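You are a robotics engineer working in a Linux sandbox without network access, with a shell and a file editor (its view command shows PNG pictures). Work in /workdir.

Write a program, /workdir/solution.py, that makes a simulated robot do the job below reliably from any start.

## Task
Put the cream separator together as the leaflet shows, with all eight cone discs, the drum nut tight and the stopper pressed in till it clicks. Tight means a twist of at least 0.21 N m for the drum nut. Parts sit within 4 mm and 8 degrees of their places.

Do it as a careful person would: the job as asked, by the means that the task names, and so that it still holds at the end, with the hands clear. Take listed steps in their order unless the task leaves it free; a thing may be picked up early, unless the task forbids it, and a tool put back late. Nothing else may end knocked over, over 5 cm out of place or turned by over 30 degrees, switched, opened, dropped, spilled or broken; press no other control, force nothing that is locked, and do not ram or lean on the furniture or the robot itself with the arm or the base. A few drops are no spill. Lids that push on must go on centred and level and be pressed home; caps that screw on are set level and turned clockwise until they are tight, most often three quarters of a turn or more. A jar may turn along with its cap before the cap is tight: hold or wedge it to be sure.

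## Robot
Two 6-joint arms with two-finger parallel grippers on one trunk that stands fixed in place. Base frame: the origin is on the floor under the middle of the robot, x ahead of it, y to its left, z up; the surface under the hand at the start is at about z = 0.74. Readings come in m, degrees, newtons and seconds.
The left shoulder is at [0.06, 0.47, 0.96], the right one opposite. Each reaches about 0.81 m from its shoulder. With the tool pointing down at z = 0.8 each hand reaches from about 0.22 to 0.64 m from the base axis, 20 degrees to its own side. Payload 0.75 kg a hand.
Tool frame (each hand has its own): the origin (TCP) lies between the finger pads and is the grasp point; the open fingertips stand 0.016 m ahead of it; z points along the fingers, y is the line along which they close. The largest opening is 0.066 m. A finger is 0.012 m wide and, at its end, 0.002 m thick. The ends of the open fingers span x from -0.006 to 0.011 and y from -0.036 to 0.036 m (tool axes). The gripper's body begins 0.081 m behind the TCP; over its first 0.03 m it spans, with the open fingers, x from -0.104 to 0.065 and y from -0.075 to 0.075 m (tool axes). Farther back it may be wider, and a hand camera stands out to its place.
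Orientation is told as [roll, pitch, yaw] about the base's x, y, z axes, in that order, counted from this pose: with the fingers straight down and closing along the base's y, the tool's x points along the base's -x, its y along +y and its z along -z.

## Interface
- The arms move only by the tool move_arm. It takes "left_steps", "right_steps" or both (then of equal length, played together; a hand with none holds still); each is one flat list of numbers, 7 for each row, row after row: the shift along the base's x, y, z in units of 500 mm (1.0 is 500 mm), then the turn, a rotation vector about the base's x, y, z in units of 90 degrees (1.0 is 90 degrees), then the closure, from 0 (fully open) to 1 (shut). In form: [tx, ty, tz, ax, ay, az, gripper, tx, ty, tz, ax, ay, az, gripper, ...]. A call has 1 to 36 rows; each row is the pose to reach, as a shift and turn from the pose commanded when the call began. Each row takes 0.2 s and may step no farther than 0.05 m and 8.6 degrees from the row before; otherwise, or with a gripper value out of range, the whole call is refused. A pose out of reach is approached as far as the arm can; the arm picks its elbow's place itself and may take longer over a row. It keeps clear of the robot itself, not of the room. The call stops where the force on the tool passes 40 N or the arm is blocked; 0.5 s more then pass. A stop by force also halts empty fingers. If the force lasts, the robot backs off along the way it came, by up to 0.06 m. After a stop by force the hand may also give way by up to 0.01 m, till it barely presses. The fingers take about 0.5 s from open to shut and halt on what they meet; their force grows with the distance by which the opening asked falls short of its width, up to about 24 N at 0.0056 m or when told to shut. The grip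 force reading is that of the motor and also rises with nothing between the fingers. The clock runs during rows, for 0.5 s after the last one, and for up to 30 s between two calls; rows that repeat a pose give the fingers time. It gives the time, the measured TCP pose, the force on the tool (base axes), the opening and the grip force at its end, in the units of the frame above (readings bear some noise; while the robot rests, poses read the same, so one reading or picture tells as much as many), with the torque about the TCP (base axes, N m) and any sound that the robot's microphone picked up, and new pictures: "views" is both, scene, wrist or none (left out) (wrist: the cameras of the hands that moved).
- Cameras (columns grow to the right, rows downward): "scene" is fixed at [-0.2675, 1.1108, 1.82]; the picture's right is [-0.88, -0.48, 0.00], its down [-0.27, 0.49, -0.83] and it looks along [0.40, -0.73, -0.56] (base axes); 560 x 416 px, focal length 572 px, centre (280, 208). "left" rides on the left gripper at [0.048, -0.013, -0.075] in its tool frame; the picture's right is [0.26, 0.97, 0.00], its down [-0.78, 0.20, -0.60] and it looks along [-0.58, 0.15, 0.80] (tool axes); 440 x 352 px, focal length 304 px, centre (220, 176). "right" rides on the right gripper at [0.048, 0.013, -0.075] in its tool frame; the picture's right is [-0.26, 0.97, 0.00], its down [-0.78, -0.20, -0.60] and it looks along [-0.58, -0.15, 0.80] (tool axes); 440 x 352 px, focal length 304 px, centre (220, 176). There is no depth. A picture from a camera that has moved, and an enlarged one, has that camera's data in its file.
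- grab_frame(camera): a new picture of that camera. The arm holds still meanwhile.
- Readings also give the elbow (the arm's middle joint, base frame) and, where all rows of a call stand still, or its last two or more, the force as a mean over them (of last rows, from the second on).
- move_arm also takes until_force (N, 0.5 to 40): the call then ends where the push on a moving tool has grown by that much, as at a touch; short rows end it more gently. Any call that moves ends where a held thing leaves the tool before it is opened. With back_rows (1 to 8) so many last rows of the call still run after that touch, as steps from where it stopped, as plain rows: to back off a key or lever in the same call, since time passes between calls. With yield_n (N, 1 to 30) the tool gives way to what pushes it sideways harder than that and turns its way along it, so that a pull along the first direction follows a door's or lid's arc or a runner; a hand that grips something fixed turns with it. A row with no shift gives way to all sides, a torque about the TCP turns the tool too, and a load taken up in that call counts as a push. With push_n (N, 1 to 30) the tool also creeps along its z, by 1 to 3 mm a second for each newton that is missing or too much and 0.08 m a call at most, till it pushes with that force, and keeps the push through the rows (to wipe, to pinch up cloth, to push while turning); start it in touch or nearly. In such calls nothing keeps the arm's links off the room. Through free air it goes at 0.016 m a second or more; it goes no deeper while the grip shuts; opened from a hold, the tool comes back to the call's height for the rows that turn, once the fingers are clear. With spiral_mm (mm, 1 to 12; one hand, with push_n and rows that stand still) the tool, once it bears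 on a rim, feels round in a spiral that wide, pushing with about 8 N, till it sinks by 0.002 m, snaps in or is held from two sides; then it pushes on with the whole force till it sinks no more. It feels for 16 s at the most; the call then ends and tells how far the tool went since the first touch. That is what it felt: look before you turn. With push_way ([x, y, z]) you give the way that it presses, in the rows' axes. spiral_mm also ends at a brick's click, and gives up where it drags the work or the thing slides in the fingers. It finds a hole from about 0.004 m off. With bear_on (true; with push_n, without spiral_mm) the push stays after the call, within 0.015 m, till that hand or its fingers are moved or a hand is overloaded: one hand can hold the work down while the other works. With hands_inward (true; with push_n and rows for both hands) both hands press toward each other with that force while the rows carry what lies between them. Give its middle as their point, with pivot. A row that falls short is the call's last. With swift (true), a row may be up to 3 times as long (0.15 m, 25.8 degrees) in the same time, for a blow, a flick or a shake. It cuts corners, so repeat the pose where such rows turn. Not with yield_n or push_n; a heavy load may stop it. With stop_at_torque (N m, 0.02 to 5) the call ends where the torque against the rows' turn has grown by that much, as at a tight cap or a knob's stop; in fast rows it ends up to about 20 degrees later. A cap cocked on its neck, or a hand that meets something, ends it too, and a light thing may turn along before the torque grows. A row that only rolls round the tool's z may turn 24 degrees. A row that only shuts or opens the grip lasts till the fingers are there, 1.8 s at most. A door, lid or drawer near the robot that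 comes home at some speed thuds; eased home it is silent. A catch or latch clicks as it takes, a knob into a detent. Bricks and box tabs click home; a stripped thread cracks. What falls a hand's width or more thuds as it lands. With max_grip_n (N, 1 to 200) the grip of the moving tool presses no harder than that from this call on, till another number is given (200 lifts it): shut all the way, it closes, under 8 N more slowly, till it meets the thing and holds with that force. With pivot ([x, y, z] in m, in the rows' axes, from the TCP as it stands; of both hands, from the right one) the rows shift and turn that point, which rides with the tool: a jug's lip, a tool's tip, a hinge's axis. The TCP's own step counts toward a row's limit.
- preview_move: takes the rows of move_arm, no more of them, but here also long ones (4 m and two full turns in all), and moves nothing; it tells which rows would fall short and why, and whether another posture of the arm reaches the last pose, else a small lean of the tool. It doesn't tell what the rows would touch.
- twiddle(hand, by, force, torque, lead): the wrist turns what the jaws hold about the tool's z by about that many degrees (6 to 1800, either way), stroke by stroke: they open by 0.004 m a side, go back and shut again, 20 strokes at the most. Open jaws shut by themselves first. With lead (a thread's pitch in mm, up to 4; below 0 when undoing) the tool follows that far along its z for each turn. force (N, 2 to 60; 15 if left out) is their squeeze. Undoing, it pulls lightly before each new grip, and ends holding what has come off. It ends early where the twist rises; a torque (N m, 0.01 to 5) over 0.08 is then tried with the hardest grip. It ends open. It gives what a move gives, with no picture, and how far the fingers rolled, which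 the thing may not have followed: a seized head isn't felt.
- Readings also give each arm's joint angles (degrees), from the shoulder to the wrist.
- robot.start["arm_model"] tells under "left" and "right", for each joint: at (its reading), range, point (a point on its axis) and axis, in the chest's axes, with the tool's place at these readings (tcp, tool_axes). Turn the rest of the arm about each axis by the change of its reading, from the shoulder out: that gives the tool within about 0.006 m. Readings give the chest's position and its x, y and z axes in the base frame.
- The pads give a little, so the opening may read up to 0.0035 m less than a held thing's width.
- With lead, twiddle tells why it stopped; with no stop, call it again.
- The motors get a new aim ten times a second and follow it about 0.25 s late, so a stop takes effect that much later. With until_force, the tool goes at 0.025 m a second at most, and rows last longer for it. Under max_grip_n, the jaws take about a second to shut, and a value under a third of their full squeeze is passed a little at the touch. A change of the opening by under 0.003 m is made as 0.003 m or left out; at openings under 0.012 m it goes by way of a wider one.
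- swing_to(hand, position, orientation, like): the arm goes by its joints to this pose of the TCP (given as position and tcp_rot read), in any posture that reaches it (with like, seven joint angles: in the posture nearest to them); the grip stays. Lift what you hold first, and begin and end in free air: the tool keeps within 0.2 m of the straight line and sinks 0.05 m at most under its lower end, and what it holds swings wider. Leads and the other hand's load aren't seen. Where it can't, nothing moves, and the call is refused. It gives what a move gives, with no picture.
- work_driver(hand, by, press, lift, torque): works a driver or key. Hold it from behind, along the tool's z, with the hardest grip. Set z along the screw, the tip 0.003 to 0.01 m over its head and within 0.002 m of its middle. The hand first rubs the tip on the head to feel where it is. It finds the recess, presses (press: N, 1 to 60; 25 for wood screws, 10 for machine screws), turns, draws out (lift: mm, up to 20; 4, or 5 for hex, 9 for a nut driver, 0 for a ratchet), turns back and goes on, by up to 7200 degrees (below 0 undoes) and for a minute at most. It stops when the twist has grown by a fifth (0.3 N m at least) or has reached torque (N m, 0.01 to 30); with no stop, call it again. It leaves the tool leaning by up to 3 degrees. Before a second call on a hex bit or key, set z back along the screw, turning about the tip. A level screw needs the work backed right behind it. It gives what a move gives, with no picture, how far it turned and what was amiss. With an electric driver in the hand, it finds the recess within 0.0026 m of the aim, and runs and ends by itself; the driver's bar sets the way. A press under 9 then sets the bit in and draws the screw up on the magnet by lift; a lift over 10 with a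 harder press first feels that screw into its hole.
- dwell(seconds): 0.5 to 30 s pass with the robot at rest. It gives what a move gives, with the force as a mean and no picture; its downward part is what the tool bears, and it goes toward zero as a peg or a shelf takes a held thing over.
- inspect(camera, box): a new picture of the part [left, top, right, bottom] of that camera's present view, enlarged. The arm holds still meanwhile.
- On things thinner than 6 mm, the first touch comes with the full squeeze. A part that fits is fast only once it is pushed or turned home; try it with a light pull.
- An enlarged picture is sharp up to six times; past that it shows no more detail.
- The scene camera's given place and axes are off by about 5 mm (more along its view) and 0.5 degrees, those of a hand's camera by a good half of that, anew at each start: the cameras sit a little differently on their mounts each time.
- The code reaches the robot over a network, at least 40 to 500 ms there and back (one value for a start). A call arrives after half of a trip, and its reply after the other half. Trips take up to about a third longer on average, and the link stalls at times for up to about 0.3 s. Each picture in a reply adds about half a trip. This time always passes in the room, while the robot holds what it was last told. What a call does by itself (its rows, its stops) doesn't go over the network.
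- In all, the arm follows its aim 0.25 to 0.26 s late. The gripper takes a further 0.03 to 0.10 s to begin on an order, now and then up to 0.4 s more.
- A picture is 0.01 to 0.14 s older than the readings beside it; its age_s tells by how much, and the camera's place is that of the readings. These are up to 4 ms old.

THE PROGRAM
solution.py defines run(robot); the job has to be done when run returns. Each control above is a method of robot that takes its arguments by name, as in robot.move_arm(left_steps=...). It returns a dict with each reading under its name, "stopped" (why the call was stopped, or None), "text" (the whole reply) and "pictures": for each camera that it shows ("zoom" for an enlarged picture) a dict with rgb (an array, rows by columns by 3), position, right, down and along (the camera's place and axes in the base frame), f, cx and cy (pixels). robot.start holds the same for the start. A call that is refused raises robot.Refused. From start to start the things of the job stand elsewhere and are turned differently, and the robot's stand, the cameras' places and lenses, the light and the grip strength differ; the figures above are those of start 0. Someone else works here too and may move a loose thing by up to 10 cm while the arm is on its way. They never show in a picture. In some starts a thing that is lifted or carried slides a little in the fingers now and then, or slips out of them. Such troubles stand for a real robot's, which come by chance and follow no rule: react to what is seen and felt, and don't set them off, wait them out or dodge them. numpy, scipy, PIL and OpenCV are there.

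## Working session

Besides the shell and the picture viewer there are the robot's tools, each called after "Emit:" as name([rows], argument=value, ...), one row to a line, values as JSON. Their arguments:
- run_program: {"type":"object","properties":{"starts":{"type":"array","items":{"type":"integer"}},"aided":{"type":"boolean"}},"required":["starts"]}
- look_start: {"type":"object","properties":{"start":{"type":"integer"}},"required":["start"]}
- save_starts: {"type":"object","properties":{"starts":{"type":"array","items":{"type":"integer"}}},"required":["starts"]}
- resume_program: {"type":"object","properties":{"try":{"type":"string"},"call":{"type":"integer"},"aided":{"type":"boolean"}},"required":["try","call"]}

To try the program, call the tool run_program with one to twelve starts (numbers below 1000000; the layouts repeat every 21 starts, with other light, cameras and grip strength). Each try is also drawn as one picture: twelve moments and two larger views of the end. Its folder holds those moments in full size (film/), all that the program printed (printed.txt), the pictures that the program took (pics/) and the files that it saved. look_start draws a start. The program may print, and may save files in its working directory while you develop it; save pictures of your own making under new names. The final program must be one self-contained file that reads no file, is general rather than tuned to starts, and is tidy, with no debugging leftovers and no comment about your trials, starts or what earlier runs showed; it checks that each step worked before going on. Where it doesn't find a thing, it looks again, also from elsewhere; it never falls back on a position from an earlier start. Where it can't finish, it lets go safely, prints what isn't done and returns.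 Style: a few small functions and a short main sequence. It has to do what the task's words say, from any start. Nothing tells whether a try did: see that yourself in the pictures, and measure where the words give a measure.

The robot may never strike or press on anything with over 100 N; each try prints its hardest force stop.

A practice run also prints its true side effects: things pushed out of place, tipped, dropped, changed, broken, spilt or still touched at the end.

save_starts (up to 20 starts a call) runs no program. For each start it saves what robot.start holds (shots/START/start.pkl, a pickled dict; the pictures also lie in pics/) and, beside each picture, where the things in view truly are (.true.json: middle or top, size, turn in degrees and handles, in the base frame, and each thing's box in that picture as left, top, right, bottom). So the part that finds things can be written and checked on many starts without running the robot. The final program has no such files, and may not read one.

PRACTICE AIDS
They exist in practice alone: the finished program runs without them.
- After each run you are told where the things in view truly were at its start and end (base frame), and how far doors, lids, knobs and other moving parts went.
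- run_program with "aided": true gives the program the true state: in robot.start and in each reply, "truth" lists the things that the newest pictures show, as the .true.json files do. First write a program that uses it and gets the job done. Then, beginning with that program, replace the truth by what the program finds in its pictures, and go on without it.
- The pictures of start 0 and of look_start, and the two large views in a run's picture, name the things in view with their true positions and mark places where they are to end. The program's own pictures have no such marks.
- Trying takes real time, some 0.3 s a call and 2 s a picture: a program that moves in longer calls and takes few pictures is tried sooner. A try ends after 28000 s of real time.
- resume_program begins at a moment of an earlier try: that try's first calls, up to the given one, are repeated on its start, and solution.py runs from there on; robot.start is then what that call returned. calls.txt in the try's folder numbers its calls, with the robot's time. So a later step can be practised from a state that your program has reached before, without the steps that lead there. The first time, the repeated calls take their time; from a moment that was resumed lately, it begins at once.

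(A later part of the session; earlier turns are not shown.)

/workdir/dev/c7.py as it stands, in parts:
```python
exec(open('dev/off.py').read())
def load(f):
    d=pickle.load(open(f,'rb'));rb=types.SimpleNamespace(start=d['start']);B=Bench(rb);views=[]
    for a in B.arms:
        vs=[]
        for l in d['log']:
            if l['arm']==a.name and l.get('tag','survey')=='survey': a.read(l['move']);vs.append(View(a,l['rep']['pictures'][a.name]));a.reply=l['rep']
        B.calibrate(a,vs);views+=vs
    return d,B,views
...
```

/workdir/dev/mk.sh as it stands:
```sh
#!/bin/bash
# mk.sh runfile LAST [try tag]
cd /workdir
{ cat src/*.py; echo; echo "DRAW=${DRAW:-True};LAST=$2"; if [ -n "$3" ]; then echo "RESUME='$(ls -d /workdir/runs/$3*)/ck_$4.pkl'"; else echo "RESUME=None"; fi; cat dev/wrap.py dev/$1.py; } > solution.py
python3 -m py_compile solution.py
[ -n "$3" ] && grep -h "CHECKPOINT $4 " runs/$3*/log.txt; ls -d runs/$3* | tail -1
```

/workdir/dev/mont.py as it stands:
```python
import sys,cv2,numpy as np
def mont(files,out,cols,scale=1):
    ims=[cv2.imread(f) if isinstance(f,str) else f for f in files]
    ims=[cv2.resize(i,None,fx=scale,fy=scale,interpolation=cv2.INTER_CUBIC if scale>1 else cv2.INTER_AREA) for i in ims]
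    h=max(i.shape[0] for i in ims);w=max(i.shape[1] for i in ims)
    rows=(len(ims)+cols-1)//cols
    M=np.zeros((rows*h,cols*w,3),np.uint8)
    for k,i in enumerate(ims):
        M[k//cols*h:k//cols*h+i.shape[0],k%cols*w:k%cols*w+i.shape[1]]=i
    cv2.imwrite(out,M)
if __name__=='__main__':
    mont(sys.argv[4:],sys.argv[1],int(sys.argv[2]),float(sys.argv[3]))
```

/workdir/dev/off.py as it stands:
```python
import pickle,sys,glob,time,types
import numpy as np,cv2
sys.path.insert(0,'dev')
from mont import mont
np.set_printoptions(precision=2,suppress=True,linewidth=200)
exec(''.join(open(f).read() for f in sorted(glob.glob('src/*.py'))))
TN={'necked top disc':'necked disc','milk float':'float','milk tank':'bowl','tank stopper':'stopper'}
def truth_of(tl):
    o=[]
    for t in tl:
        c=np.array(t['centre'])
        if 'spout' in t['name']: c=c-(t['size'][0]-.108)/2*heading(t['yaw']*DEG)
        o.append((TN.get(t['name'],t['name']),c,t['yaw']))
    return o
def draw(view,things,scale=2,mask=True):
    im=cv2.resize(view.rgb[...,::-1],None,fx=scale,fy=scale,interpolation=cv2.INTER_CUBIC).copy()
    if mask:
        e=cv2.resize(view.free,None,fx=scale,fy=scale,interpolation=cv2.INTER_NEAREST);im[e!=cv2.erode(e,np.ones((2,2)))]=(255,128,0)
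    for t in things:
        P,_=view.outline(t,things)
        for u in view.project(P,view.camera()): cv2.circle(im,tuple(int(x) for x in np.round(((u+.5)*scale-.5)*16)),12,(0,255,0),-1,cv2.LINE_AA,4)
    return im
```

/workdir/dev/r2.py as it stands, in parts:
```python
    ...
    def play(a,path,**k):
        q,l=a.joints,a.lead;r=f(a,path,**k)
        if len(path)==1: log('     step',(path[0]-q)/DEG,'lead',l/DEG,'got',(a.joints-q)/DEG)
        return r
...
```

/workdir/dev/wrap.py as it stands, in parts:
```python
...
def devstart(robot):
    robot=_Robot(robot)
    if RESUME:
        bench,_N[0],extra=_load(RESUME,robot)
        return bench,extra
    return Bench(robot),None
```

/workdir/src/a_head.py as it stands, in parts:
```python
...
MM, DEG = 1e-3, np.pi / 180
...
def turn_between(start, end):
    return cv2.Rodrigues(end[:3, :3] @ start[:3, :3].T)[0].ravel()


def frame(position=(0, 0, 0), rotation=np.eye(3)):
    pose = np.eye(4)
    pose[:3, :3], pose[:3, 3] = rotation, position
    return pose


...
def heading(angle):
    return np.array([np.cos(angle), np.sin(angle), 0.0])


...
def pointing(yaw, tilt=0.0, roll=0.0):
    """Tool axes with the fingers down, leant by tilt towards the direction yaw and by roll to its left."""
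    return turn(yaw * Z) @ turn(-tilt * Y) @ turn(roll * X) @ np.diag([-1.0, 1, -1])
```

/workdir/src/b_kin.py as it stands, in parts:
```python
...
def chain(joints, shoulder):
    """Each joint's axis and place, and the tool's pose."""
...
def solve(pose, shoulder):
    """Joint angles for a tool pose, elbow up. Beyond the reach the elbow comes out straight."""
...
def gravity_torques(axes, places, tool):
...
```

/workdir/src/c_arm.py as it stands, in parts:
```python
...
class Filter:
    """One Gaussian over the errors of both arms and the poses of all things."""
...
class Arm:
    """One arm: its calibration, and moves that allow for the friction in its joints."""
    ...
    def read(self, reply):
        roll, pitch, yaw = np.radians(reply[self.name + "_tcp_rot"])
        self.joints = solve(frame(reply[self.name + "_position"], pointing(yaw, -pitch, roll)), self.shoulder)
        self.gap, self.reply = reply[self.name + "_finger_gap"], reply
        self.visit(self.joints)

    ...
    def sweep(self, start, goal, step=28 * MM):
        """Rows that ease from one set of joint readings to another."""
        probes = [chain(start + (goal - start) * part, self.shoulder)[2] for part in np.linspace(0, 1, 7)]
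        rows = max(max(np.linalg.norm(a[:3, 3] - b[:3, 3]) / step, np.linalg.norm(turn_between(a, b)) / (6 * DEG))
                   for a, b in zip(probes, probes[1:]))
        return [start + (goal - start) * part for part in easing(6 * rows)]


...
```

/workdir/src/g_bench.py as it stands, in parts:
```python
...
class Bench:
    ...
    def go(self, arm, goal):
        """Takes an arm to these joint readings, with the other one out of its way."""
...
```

```bash
cd /workdir; cat runs/011_start0/log.txt | cut -c1-200; sed -n 1,60p dev/e4.py | head -50
```

```text
[49]   go right [ 28.  23.  56.   0. 101.   4.] err [ 2.21 -2.57 -7.64] 2.7s
[50]   straight to z 310.0 err [-0.92 -0.04 -0.31] F [15.1, 7.8, 4.6] gap 66.0
[51]      step [0. 0. 0. 0. 0. 0.] lead [ 0.25 -0.24  0.5  -0.16 -0.1   0.12] got [ 0.01 -0.02  0.03 -0.   -0.01  0.01]
[52]      step [0. 0. 0. 0. 0. 0.] lead [ 0.24 -0.22  0.47 -0.16 -0.09  0.11] got [ 0.01 -0.04  0.07 -0.   -0.02  0.01]
[53]      step [ 0.    0.    0.   -0.2  -0.18 -0.31] lead [ 0.23 -0.17  0.4  -0.16 -0.06  0.1 ] got [ 0.02  0.03 -0.03  0.01  0.11 -0.47]
[54]      step [ 0.    0.    0.   -0.24 -0.25  0.18] lead [ 0.2  -0.21  0.43 -0.26 -0.15 -0.13] got [ 0.   -0.03 -0.01 -0.43 -0.44 -0.05]
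[55]      step [0.11 0.   0.   0.   0.19 0.32] lead [ 0.2  -0.17  0.44 -0.07  0.03  0.53] got [ 0.09 -0.01  0.   -0.    0.01  0.09]
[56]      step [0.   0.   0.   0.   0.17 0.21] lead [ 0.22 -0.16  0.43 -0.07  0.15  0.55] got [ 0.05  0.    0.02 -0.07  0.49  0.54]
[57]      step [ 0.    0.    0.    0.   -0.33 -0.3 ] lead [ 0.17 -0.16  0.42  0.   -0.15  0.22] got [-0.05 -0.02 -0.05  0.08 -0.34 -0.54]
[58]      step [0.   0.   0.06 0.   0.   0.21] lead [ 0.22 -0.14  0.47 -0.07 -0.1  -0.05] got [ 0.01 -0.07  0.09 -0.01 -0.12  0.01]
[58]   settle [-1.23  0.41 -0.31] -> [0.4  0.14 0.4 ] rot [ 0.13 -0.52  0.21] calls 6 F [5.6, 1.7, 0.5]
[59]   straight to z 300.0 err [-0.12  1.67  4.39] F [2.0, 1.7, 4.9] gap 66.0
[60]      step [0. 0. 0. 0. 0. 0.] lead [-0.25  0.77  0.5  -0.03 -0.1   0.28] got [ 0.01 -0.03  0.08 -0.   -0.05  0.01]
[61]      step [0. 0. 0. 0. 0. 0.] lead [-0.26  0.8   0.42 -0.03 -0.05  0.27] got [-0.01 -0.02  0.09  0.   -0.07 -0.01]
[62]      step [ 0.    0.47  0.   -0.35  0.27  0.  ] lead [-0.24  0.81  0.34 -0.03  0.02  0.28] got [-0.01  0.25 -0.05 -0.37  0.32  0.16]
[63]      step [ 0.    0.25  0.    0.    0.   -0.28] lead [-0.23  1.03  0.39 -0.12  0.02  0.12] got [-0.03 -0.01  0.36  0.01 -0.25 -0.43]
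[64]      step [ 0.    0.    0.    0.   -0.09  0.  ] lead [-0.2   1.08  0.03 -0.12  0.15 -0.15] got [ 0.01  0.19  0.03 -0.09 -0.01  0.  ]
[65]      step [ 0.    0.    0.    0.15 -0.1   0.13] lead [-0.21  0.89  0.   -0.04 -0.15 -0.15] got [ 0.03  0.18 -0.12  0.   -0.05  0.33]
[66]      step [ 0.    0.   -0.42  0.1   0.45 -0.17] lead [-0.24  0.72  0.12  0.26 -0.15  0.1 ] got [-0.03  0.15 -0.39  0.42  0.51 -0.19]
[67]      step [ 0.    0.   -0.27 -0.27  0.15  0.  ] lead [-0.21  0.56 -0.43 -0.06  0.1  -0.28] got [-0.   -0.06 -0.31 -0.31  0.19 -0.23]
[67]   settle [0.34 2.12 3.9 ] -> [ 0.11 -0.21  0.7 ] rot [-0.34  0.26  0.21] calls 6 F [-12.9, -7.2, -5.4]
[68]   straight to z 280.0 err [ 0.11  0.97 -1.  ] F [14.5, 7.7, 3.0] gap 66.0
[69]      step [0. 0. 0. 0. 0. 0.] lead [-0.26 -0.67  0.5   0.04 -0.1   0.28] got [-0.01 -0.03  0.05  0.   -0.02 -0.01]
[70]      step [0. 0. 0. 0. 0. 0.] lead [-0.25 -0.64  0.45  0.04 -0.08  0.29] got [-0.01 -0.03  0.05  0.   -0.02 -0.01]
[71]      step [-0.1  -0.17  0.08  0.    0.    0.  ] lead [-0.24 -0.61  0.41  0.04 -0.07  0.29] got [-0.01 -0.01 -0.    0.    0.01 -0.01]
[72]      step [-0.09 -0.15  0.07  0.    0.    0.  ] lead [-0.26 -0.77  0.49  0.04 -0.08  0.3 ] got [-0.12 -0.24  0.09 -0.    0.15  0.08]
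[73]      step [ 0.    0.    0.12  0.   -0.28 -0.15] lead [-0.23 -0.68  0.47  0.04 -0.15  0.23] got [-0.01 -0.41  0.72 -0.03 -0.8  -0.02]
[74]      step [ 0.    0.    0.    0.09  0.   -0.15] lead [-0.22 -0.27 -0.13  0.07  0.15 -0.43] got [-0.01 -0.01 -0.01  0.    0.02 -0.31]
[75]      step [0.   0.   0.   0.11 0.   0.15] lead [-0.2  -0.26 -0.13  0.22  0.13 -0.27] got [-0.09 -0.04  0.05  0.4  -0.03 -0.1 ]
[76]      step [ 0.    0.    0.   -0.14  0.    0.16] lead [-0.11 -0.22 -0.18 -0.07  0.15  0.54] got [-0.01 -0.01  0.06 -0.41 -0.03  0.69]
[76]   settle [-0.11  0.91 -1.  ] -> [ 0.24 -1.51  0.21] rot [ 0.3  -0.44 -0.55] calls 6 F [12.1, 5.4, 0.5]
[77]   straight to z 260.0 err [-1.36 -2.12  2.3 ] F [1.6, 0.5, 4.1] gap 66.0
[78]      step [0. 0. 0. 0. 0. 0.] lead [ 0.26  1.08  0.5  -0.23 -0.1  -0.13] got [-0.    0.08 -0.06  0.01  0.09 -0.  ]
[79]      step [0. 0. 0. 0. 0. 0.] lead [ 0.26  1.    0.56 -0.24 -0.15 -0.13] got [ 0.01 -0.03  0.11  0.   -0.08  0.01]
[80]      step [ 0.12  0.21  0.    0.   -0.53  0.  ] lead [ 0.24  1.04  0.45 -0.24 -0.07 -0.14] got [ 0.06  0.24 -0.01 -0.01 -0.43 -0.04]
[81]      step [ 0.07  0.    0.    0.   -0.1   0.14] lead [ 0.26  1.01  0.46 -0.23 -0.1  -0.1 ] got [ 0.01  0.04  0.11 -0.01 -0.25  0.01]
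[82]      step [0.06 0.   0.   0.   0.   0.13] lead [ 0.26  0.97  0.36 -0.22  0.05  0.43] got [ 0.06  0.03  0.02 -0.01 -0.14  0.16]
[83]      step [0.   0.   0.   0.   0.15 0.  ] lead [ 0.26  0.94  0.34 -0.21  0.15  0.41] got [ 0.03 -0.01  0.2   0.01 -0.1   0.02]
[84]      step [ 0.    0.   -0.46  0.    0.53  0.  ] lead [ 0.23  0.95  0.14 -0.22  0.15  0.38] got [-0.03  0.05 -0.46  0.04  1.01 -0.02]
[85]      step [ 0.    0.27 -0.51  0.    0.    0.  ] lead [ 0.26  0.9  -0.4  -0.26  0.1   0.4 ] got [ 0.04  0.23 -0.55 -0.02  0.02  0.04]
[85]   settle [-1.72 -2.04  1.7 ] -> [-0.03  0.36  0.6 ] rot [ 0.06  0.11 -0.03] calls 6 F [-11.7, -6.5, -4.5]
import pickle
def run(robot):
    belief=Filter();arms={n:Arm(robot,n,belief) for n in('right','left')}
    LOG=[]
    def post(a,w,r,z,t,yaw=0): return solve(frame(a.shoulder*[1,1,0]+r*heading(w*DEG)+z*Z,pointing((w+yaw)*DEG,t*DEG)),a.shoulder)
    def go(a,q,pic=True):
        st=a.play(a.sweep(a.joints,q))
        if st: print(st)
        if pic:
            r=robot.grab_frame(camera=a.name)
            LOG.append(dict(arm=a.name,goal=q,move=a.reply,rep=r,sense=a.sense.copy()))
    R,L=arms['right'],arms['left']
    go(L,post(L,10,.25,1.05,0),False)
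    for w in(70,44,18,-8,-34,-60): go(R,post(R,w,.24,1.03,-15))
    for w in(-50,-28,-6,16,38,60): go(R,post(R,w,.5,1.03,0))
    go(R,post(R,-30,.25,1.05,0),False)
    for w in(-15,-42,-70): go(L,post(L,w,.24,1.03,-15))
    for w in(-70,-50,-30,-10): go(L,post(L,w,.5,1.03,0))
    pickle.dump(dict(start=robot.start,log=LOG),open('log.pkl','wb'))
    print(list(LOG[0]['rep']))
    print(np.degrees(np.std([solve(frame(l['move'][l['arm']+'_position'],R_(l['move'][l['arm']+'_tcp_rot'])),arms[l['arm']].shoulder)-l['goal'] for l in LOG],0)).round(2))
def R_(a):
    r,p,y=np.radians(a);return pointing(y,-p,r)
```

```bash
cd /workdir; cat > dev/r3.py <<'E'
def run(robot):
    belief=Filter();arm=Arm(robot,'right',belief);D=[];rng=np.random.default_rng(0)
    aim=[arm.joints.copy()]
    def raw(path,tag):
        for i in range(0,len(path),36):
            o=chain(aim[0],arm.shoulder)[2];rows=[];q=arm.joints;a0=aim[0]
            for g in path[i:i+36]:
                T=chain(g,arm.shoulder)[2];rows+=[*(T[:3,3]-o[:3,3])/.5,*turn_between(o,T)/(90*DEG),0]
            arm.read(robot.move_arm(right_steps=[float(x) for x in rows]));aim[0]=g
            D.append(dict(tag=tag,q0=q,aim0=a0,path=np.array(path[i:i+36]),q=arm.joints,F=arm.reply['right_ft_force'],M=arm.reply['right_moment'],text=arm.reply['text']))
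    def post(w,r,z,t): return solve(frame(arm.shoulder*[1,1,0]+r*heading(w*DEG)+z*Z,pointing(w*DEG,t*DEG)),arm.shoulder)
    k=np.array([.2,.7,.45,.17,.1,.3])*DEG
    for P in [(28,.47,1.0,0),(20,.3,.95,0),(40,.62,1.0,30)]:
        q=post(*P);raw(arm.sweep(aim[0],q),'go')
        for i in range(6):
            g=q+rng.choice([-1,1],6)*rng.uniform(2,4,6)*DEG;raw(arm.sweep(aim[0],g),'go');raw(arm.sweep(aim[0],q),'go');raw([q]*3,'hold')
        raw([arm.joints]*2,'zero')
        for i in range(90):
            use=np.zeros(6);use[rng.choice(6,2,replace=False)]=1
            s=np.where(np.abs(arm.joints-q)>1*DEG,np.sign(q-arm.joints),rng.choice([-1,1],6))*use
            g=arm.joints+s*rng.uniform(0,.6,6)*DEG
            if i%3==0: raw([g+s*k]*3+[g],'A')
            elif i%3==1: raw([g-s*(k+.6*DEG)]*2+[g+s*k]*3+[g],'B')
            else: raw([g+s*(k+.25*DEG)]+[g+s*k*.5]+[g],'C')
    pickle.dump(D,open('steps.pkl','wb'))
E
dev/mk.sh r3 1
```

```text
runs/011_start0
```

Emit:
run_program(starts=[0], aided=true)

```text
start 0: the program ran to its end; ended at 553 s after 330 calls; force stops 0; side effects: none; picture: runs/012_start0/film.png
truly, at the start (base frame, m): drum base middle [0.257, -0.197, 0.787], turned -101.0 degrees; sealing ring middle [0.329, -0.301, 0.754], turned -83.0 degrees; disc carrier middle [0.436, -0.054, 0.769], turned -20.0 degrees; cone disc middle [0.239, 0.172, 0.771], turned -88.0 degrees; cone disc middle [0.243, 0.086, 0.771], turned -88.0 degrees; cone disc middle [0.246, 0.0, 0.771], turned -88.0 degrees; cone disc middle [0.25, -0.086, 0.771], turned -88.0 degrees; cone disc middle [0.325, 0.175, 0.771], turned -88.0 degrees; cone disc middle [0.329, 0.089, 0.771], turned -88.0 degrees; cone disc middle [0.332, 0.003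, 0.771], turned -88.0 degrees; cone disc middle [0.336, -0.083, 0.771], turned -88.0 degrees; necked top disc middle [0.615, -0.008, 0.759], turned -7.0 degrees; drum hood middle [0.486, 0.125, 0.777], turned -179.0 degrees; skim milk spout middle [0.352, -0.483, 0.779], turned 139.0 degrees; cream spout middle [0.707, -0.306, 0.756], turned 31.0 degrees; float chamber middle [0.38, -0.819, 0.76], turned -28.0 degrees
truly, at the end (base frame, m): drum base middle [0.257, -0.197, 0.787], turned -101.0 degrees; sealing ring middle [0.329, -0.301, 0.754], turned -83.0 degrees; disc carrier middle [0.436, -0.054, 0.769], turned -20.0 degrees; cone disc middle [0.239, 0.172, 0.771], turned -88.0 degrees; cone disc middle [0.243, 0.086, 0.771], turned -88.0 degrees; cone disc middle [0.246, 0.0, 0.771], turned -88.0 degrees; cone disc middle [0.25, -0.086, 0.771], turned -88.0 degrees; cone disc middle [0.325, 0.175, 0.771], turned -88.0 degrees; cone disc middle [0.329, 0.089, 0.771], turned -88.0 degrees; cone disc middle [0.332, 0.003, 0.771], turned -88.0 degrees; cone disc middle [0.336, -0.083, 0.771], turned -88.0 degrees; necked top disc middle [0.615, -0.008, 0.759], turned -7.0 degrees; drum hood middle [0.486, 0.125, 0.777], turned -179.0 degrees; skim milk spout middle [0.352, -0.483, 0.779], turned 139.0 degrees; cream spout middle [0.707, -0.306, 0.756], turned 31.0 degrees; float chamber middle [0.38, -0.819, 0.76], turned -28.0 degrees
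```

```bash
cd /workdir; cat > dev/d1.py <<'E'
exec(open('dev/off.py').read())
D=pickle.load(open('runs/012_start0/steps.pkl','rb'));sh=np.array([.06,-.47,.96])
print(D[5]['text'])
T=[];L=[];G=[]
for d in D:
    ax,pl,t=chain(d['q'],sh);J=np.hstack([np.cross(ax,t[:3,3]-pl),ax]);d['tau']=J@np.r_[d['F'],d['M']];d['lead']=(d['path'][-1]-d['q'])/DEG
    T.append(d['tau']);L.append(d['lead']);G.append(gravity_torques(ax,pl,t))
T,L,G=map(np.array,(T,L,G))
for j in range(6):
    A=np.c_[T[:,j],np.ones(len(T)),G[:,j]];c=np.linalg.lstsq(A,L[:,j],rcond=None)[0];print(j,c.round(3),np.std(L[:,j]-A@c).round(3),np.std(L[:,j]).round(3))
for d in D:
    if d['tag'] in('go','hold') : 
        s=np.sign(d['path'][-1]-d['aim0']).astype(int)
        if D.index(d)<20 or 110<D.index(d)<124: print(d['tag'],s,d['lead'],d['tau'])
E
sed -i 's/D.index(d)/[id(x) for x in D].index(id(d))/g' dev/d1.py; python3 dev/d1.py
```

```text
time_s: 10.7
left_position: [0.3323, 0.1205, 1.0036]
left_tcp_rot: [0.8, 0.8, -0.2]
left_ft_force: [0.1, -0.6, 0.5]
left_moment: [0.12, 0.0, 0.03]
left_finger_gap: 0.066
left_finger_force: 0.0
left_joint angles: [52.0, 17.7, 0.0, 76.9, 0.2, 86.6, 51.8]
left_elbow: [0.1509, 0.3529, 1.2281]
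right_position: [0.4745, -0.2469, 0.9918]
right_tcp_rot: [1.2, 1.3, 28.4]
right_ft_force: [14.4, 7.6, 2.7]
right_moment: [0.0, 0.1, 0.11]
right_finger_gap: 0.066
right_finger_force: 0.0
right_joint angles: [27.8, 23.9, 0.0, 69.7, 1.2, 87.8, -0.7]
right_elbow: [0.2159, -0.3881, 1.2099]
right joints allow a turn about the tool's z of: [170.0, -170.0]
chest position: [0.0001, 0.0001, 0.96]
chest axes: [[1.0, 0.0, 0.0], [0.0, 1.0, 0.0], [0.0, 0.0, 1.0]]
0 [0.04 0.28 0.  ] 0.237 0.238
1 [-0.1   0.75 -0.12] 0.385 0.464
2 [-0.04 -0.54  0.08] 0.444 0.449
3 [-0.15 -1.1  -1.02] 0.213 0.276
4 [-0.06 -0.29  0.27] 0.445 0.454
5 [0.94 0.05 0.  ] 0.63 0.634
go [-1  1 -1  1 -1 -1] [ 0.3  -0.07  0.16 -1.1  -0.89  0.14] [0.18 0.88 4.04 0.11 2.84 0.1 ]
go [ 1  1  1 -1 -1 -1] [ 0.65  0.44  0.31 -1.16 -0.34  0.51] [-0.2  -1.8  -1.59  0.04 -0.3   0.11]
go [-1 -1 -1  1  1  1] [ 0.17 -1.41  0.01 -0.77 -0.6   0.9 ] [ 0.11  2.53  1.38 -0.12 -0.28 -0.12]
hold [0 0 0 0 0 1] [ 0.18 -1.35  0.02 -0.77 -0.58  0.91] [ 0.07  2.23  1.07 -0.05 -0.34 -0.07]
go [ 1  1 -1  1  1 -1] [ 0.78  0.31 -0.51 -0.9  -0.06  0.22] [ 0.03  0.94  3.61 -0.15  2.54  0.06]
go [-1 -1  1 -1 -1  1] [ 0.21 -1.26  0.4  -1.19 -0.45  0.66] [ 0.05 -0.66 -4.27  0.06 -3.15 -0.11]
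hold [0 0 0 0 0 1] [ 0.23 -1.22  0.35 -1.19 -0.45  0.68] [-0.01 -0.27 -3.73  0.06 -2.87 -0.08]
go [-1 -1 -1 -1 -1 -1] [ 0.13 -1.33 -0.18 -1.18 -0.62  0.28] [ 0.6   1.9   0.09  0.35 -0.84  0.07]
go [1 1 1 1 1 1] [ 0.7   0.08  0.89 -1.   -0.67  0.63] [-0.29 -1.67 -1.46 -0.24 -0.39 -0.08]
hold [0 0 0 0 0 1] [ 0.68  0.11  0.75 -1.   -0.58  0.72] [-0.16 -1.55 -1.14 -0.17 -0.18 -0.08]
go [ 1  1 -1  1  1  1] [ 0.66  0.36 -0.67 -0.81 -0.28  0.47] [-0.04  1.38  4.12 -0.29  2.68 -0.09]
go [-1 -1  1 -1 -1 -1] [ 0.27 -1.21  0.4  -1.3  -0.59  0.22] [ 0.17 -0.59 -4.26  0.25 -3.18  0.14]
hold [0 0 0 0 0 1] [ 0.27 -1.18  0.37 -1.3  -0.59  0.22] [ 0.28 -0.4  -3.68  0.31 -2.82  0.1 ]
go [-1 -1  1  1 -1  1] [ 0.14 -1.06  0.34 -0.75 -0.42  0.88] [ 0.13 -0.7  -4.02  0.11 -2.83 -0.05]
go [ 1  1 -1 -1  1 -1] [ 0.68  0.32 -0.54 -1.   -0.38  0.12] [0.01 1.07 4.06 0.1  2.73 0.15]
hold [0 0 0 0 0 1] [ 0.64  0.21 -0.32 -1.   -0.49  0.08] [-0.62  1.03  3.6  -0.13  2.36  0.14]
go [-1  1 -1 -1  1  1] [ 0.21  0.33 -0.47 -1.29 -0.35  0.73] [-0.1   1.31  4.15  0.08  2.75 -0.01]
go [ 1 -1  1  1 -1 -1] [ 0.6  -1.19  0.54 -0.7  -0.65  0.02] [-0.33 -0.72 -4.3  -0.17 -3.14  0.07]
hold [0 0 0 0 0 1] [ 0.59 -1.15  0.48 -0.7  -0.63  0.01] [-0.31 -0.36 -3.83 -0.19 -2.93  0.04]
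go [-1 -1  1 -1  1  1] [ 0.35  0.14  0.65 -1.18 -1.01  1.45] [ 0.18 -0.07 -2.77  0.04 -1.86 -0.08]
go [ 1  1 -1  1 -1 -1] [ 0.88  0.87 -0.43 -0.96 -0.95  0.74] [-0.37  0.55  3.16 -0.32  1.85  0.  ]
hold [0 0 0 0 0 1] [ 0.86  0.88 -0.42 -0.97 -0.87  0.72] [-0.12  0.71  3.03 -0.21  1.66 -0.03]
go [-1 -1 -1 -1  1 -1] [ 0.53 -0.36  0.02 -1.53 -1.17  0.83] [ 0.38  1.62  1.34  0.44 -0.22  0.11]
go [ 1  1  1  1 -1  1] [ 0.85  0.89  0.56 -0.76 -0.97  1.23] [-0.43 -1.19 -1.67 -0.43 -0.24 -0.11]
hold [0 0 0 0 0 1] [ 0.83  0.91  0.5  -0.76 -0.92  1.22] [-0.12 -0.75 -0.95 -0.22 -0.08 -0.07]
go [ 1 -1 -1  1 -1  1] [ 0.74  0.06 -0.38 -0.81 -1.19  1.14] [-0.32  1.5   1.55 -0.43  0.21 -0.12]
go [-1  1  1 -1  1 -1] [ 0.25  0.98  0.31 -1.19 -0.6   0.6 ] [ 0.39 -1.22 -1.51  0.48 -0.29  0.15]
hold [0 0 0 0 0 1] [ 0.27  0.95  0.29 -1.19 -0.65  0.62] [ 0.2  -0.9  -0.85  0.37 -0.07  0.15]
go [ 1 -1  1 -1 -1  1] [ 0.79 -0.01  0.55 -1.31 -0.99  1.29] [-0.   -0.13 -2.82 -0.04 -1.68 -0.07]
go [-1  1 -1  1  1 -1] [ 0.19  1.   -0.58 -0.86 -0.72  0.51] [0.47 0.52 2.96 0.25 1.54 0.07]
hold [0 0 0 0 0 1] [ 0.27  0.94 -0.47 -0.97 -0.77  0.63] [0.24 0.37 2.52 0.11 1.33 0.04]
go [ 1 -1 -1 -1  1  1] [ 0.94  0.09 -0.55 -1.38 -0.54  1.17] [-0.5   1.37  1.19 -0.34 -0.14 -0.08]
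```

```bash
cd /workdir; cat > dev/d1.py <<'E'
exec(open('dev/off.py').read())
D=pickle.load(open('runs/012_start0/steps.pkl','rb'));sh=np.array([.06,-.47,.96])
def feats(d,s):
    ax,pl,t=chain(d['q'],sh);J=np.hstack([np.cross(ax,t[:3,3]-pl),ax]).T
    # rotation offset: const in the tool frame (left-multiplied turns)
    Ji=np.linalg.inv(J)@np.block([[np.eye(3)*MM,np.zeros((3,3))],[np.zeros((3,3)),t[:3,:3]*DEG]])/DEG
    g=gravity_torques(ax,pl,t)
    return np.hstack([Ji,np.diag(s),np.diag(g)[:,1:5],np.diag(s*abs(g))[:,1:2]])
A=[];y=[]
for d in D:
    if d['tag']=='go': A.append(feats(d,np.sign(d['path'][-1]-d['aim0'])));y.append((d['path'][-1]-d['q'])/DEG)
A=np.array(A);y=np.array(y);c=np.linalg.lstsq(A.reshape(-1,A.shape[2]),y.ravel(),rcond=None)[0]
print('offset',c[:6],'band',c[6:12],'grav',c[12:],'res',(y-A@c).std(0))
R={}
for d in D:
    if d['tag'] in 'ABC':
        off=feats(d,np.zeros(6))@c*DEG;g=d['path'][-1];s=np.sign(np.round(d['path'][-2]-g,9))
        for j in range(6):
            R.setdefault((d['tag'],j,bool(s[j])),[]).append(((g-off-d['q0'])[j]/DEG*(s[j] or 1),(d['q']-d['q0'])[j]/DEG*(s[j] or 1),s[j]))
for k in sorted(R):
    r=np.array(R[k])
    if not k[2]: print(k,'idle lead',r[:,0].mean().round(2),'moved sd',r[:,1].std().round(3))
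E
python3 dev/d1.py
```

```text
offset [-0.47 -0.45 -9.32  0.98  0.94  0.  ] band [0.25 0.16 0.49 0.21 0.17 0.23] grav [-0.16 -0.17  1.41 -0.16  0.08] res [0.08 0.14 0.27 0.15 0.2  0.14]
('A', 0, False) idle lead -0.39 moved sd 0.163
('A', 1, False) idle lead 0.1 moved sd 0.165
('A', 2, False) idle lead 0.33 moved sd 0.374
('A', 3, False) idle lead 1.55 moved sd 0.188
('A', 4, False) idle lead 0.32 moved sd 0.479
('A', 5, False) idle lead 0.18 moved sd 0.532
('B', 0, False) idle lead -0.39 moved sd 0.211
('B', 1, False) idle lead 0.13 moved sd 0.166
('B', 2, False) idle lead 0.33 moved sd 0.436
('B', 3, False) idle lead 1.5 moved sd 0.241
('B', 4, False) idle lead 0.3 moved sd 0.433
('B', 5, False) idle lead 0.23 moved sd 0.61
('C', 0, False) idle lead -0.38 moved sd 0.158
('C', 1, False) idle lead 0.09 moved sd 0.144
('C', 2, False) idle lead 0.32 moved sd 0.359
('C', 3, False) idle lead 1.53 moved sd 0.228
('C', 4, False) idle lead 0.3 moved sd 0.45
('C', 5, False) idle lead 0.22 moved sd 0.589
```

```bash
cd /workdir; cat > dev/r3.py <<'E'
def run(robot):
    bench,first=devstart(robot);arm=bench.right;D=[];rng=np.random.default_rng(0)
    arm.play([arm.joints])
    def raw(path,tag,**k):
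        o=chain(arm.joints+arm.lead,arm.shoulder)[2];rows=[];q=arm.joints;l=arm.lead
        for g in path:
            T=chain(g,arm.shoulder)[2];rows+=[*(T[:3,3]-o[:3,3])/.5,*turn_between(o,T)/(90*DEG),0]
        arm.read(arm.robot.move_arm(right_steps=[float(x) for x in rows]));arm.lead=g-arm.joints
        D.append(dict(tag=tag,q0=q,lead0=l,path=np.array(path),q=arm.joints,**k))
    def post(w,r,z,t): return solve(frame(arm.shoulder*[1,1,0]+r*heading(w*DEG)+z*Z,pointing(w*DEG,t*DEG)),arm.shoulder)
    k=np.array([.22,.7,.48,.17,.1,.3])*DEG
    for P in [(28,.47,1.0,0),(40,.62,1.0,30)]:
        q=post(*P);bench.go(arm,q+2*DEG);arm.play(arm.sweep(arm.joints,q))
        raw([arm.joints]*2,'zero')
        for i in range(200):
            use=np.zeros(6);use[rng.choice(5,2,replace=False)]=1
            s=np.where(np.abs(arm.joints-q)>1*DEG,np.sign(q-arm.joints),rng.choice([-1,1],6))*use
            g=arm.joints+s*rng.uniform(0,.6,6)*DEG;K=dict(s=s,g=g)
            if i%4==0: raw([g+s*k]*3+[g],'A',**K)
            elif i%4==1: raw([g-s*(k+.6*DEG)]*2+[g+s*k]*3+[g],'B',**K)
            elif i%4==2: raw([g-s*(k+.6*DEG)]*2+[g+s*k]*1,'C',**K)
            else: raw([g+s*(k+.25*DEG)]+[g+s*k*.5]+[g],'D',**K)
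            if i%4==2: raw([arm.joints],'zero')
    pickle.dump(D,open('steps.pkl','wb'))
E
dev/mk.sh r3 1 010 0; cat > dev/d2.py <<'E'
exec(open('dev/off.py').read())
D=pickle.load(open(glob.glob(f'runs/{sys.argv[1]}*/steps.pkl')[0],'rb'))
R={}
for n,d in enumerate(D):
    if 's' in d:
        for j in range(6):
            s=d['s'][j]
            R.setdefault((j,d['tag'],bool(s)),[]).append(((d['g']-d['q0'])[j]/DEG*(s or 1),(d['q']-d['q0'])[j]/DEG*(s or 1),s,n>len(D)/2))
for k in sorted(R):
    r=np.array(R[k])
    if not k[2]: print(k,'idle moved mean,sd',r[:,1].mean().round(3),r[:,1].std().round(3))
    else:
        r=r[np.argsort(r[:,0])];print(k,' '.join(f"{a:.2f}{'+' if s>0 else '-'}:{b-a:+.2f}" for a,b,s,_ in r))
E
```

```text
[46] CHECKPOINT 0 63s
runs/010_start0
```

Emit:
resume_program(try="010_start0", call=46)

```text
start 0: the program ran to its end; ended at 872 s after 508 calls; force stops 0; side effects: none; picture: runs/013_start0/film.png
truly, at the start (base frame, m): drum base middle [0.257, -0.197, 0.787], turned -101.0 degrees; sealing ring middle [0.329, -0.301, 0.754], turned -83.0 degrees; disc carrier middle [0.436, -0.054, 0.769], turned -20.0 degrees; cone disc middle [0.239, 0.172, 0.771], turned -88.0 degrees; cone disc middle [0.243, 0.086, 0.771], turned -88.0 degrees; cone disc middle [0.246, 0.0, 0.771], turned -88.0 degrees; cone disc middle [0.25, -0.086, 0.771], turned -88.0 degrees; cone disc middle [0.325, 0.175, 0.771], turned -88.0 degrees; cone disc middle [0.329, 0.089, 0.771], turned -88.0 degrees; cone disc middle [0.332, 0.003, 0.771], turned -88.0 degrees; cone disc middle [0.336, -0.083, 0.771], turned -88.0 degrees; necked top disc middle [0.615, -0.008, 0.759], turned -7.0 degrees; drum hood middle [0.486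, 0.125, 0.777], turned -179.0 degrees; skim milk spout middle [0.352, -0.483, 0.779], turned 139.0 degrees; cream spout middle [0.707, -0.306, 0.756], turned 31.0 degrees; float chamber middle [0.38, -0.819, 0.76], turned -28.0 degrees
truly, at the end (base frame, m): drum base middle [0.257, -0.197, 0.787], turned -101.0 degrees; sealing ring middle [0.329, -0.301, 0.754], turned -83.0 degrees; disc carrier middle [0.436, -0.054, 0.769], turned -20.0 degrees; cone disc middle [0.239, 0.172, 0.771], turned -88.0 degrees; cone disc middle [0.243, 0.086, 0.771], turned -88.0 degrees; cone disc middle [0.246, 0.0, 0.771], turned -88.0 degrees; cone disc middle [0.25, -0.086, 0.771], turned -88.0 degrees; cone disc middle [0.325, 0.175, 0.771], turned -88.0 degrees; cone disc middle [0.329, 0.089, 0.771], turned -88.0 degrees; cone disc middle [0.332, 0.003, 0.771], turned -88.0 degrees; cone disc middle [0.336, -0.083, 0.771], turned -88.0 degrees; necked top disc middle [0.615, -0.008, 0.759], turned -7.0 degrees; drum hood middle [0.486, 0.125, 0.777], turned -179.0 degrees; skim milk spout middle [0.352, -0.483, 0.779], turned 139.0 degrees; cream spout middle [0.707, -0.306, 0.756], turned 31.0 degrees; float chamber middle [0.38, -0.819, 0.76], turned -28.0 degrees
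```

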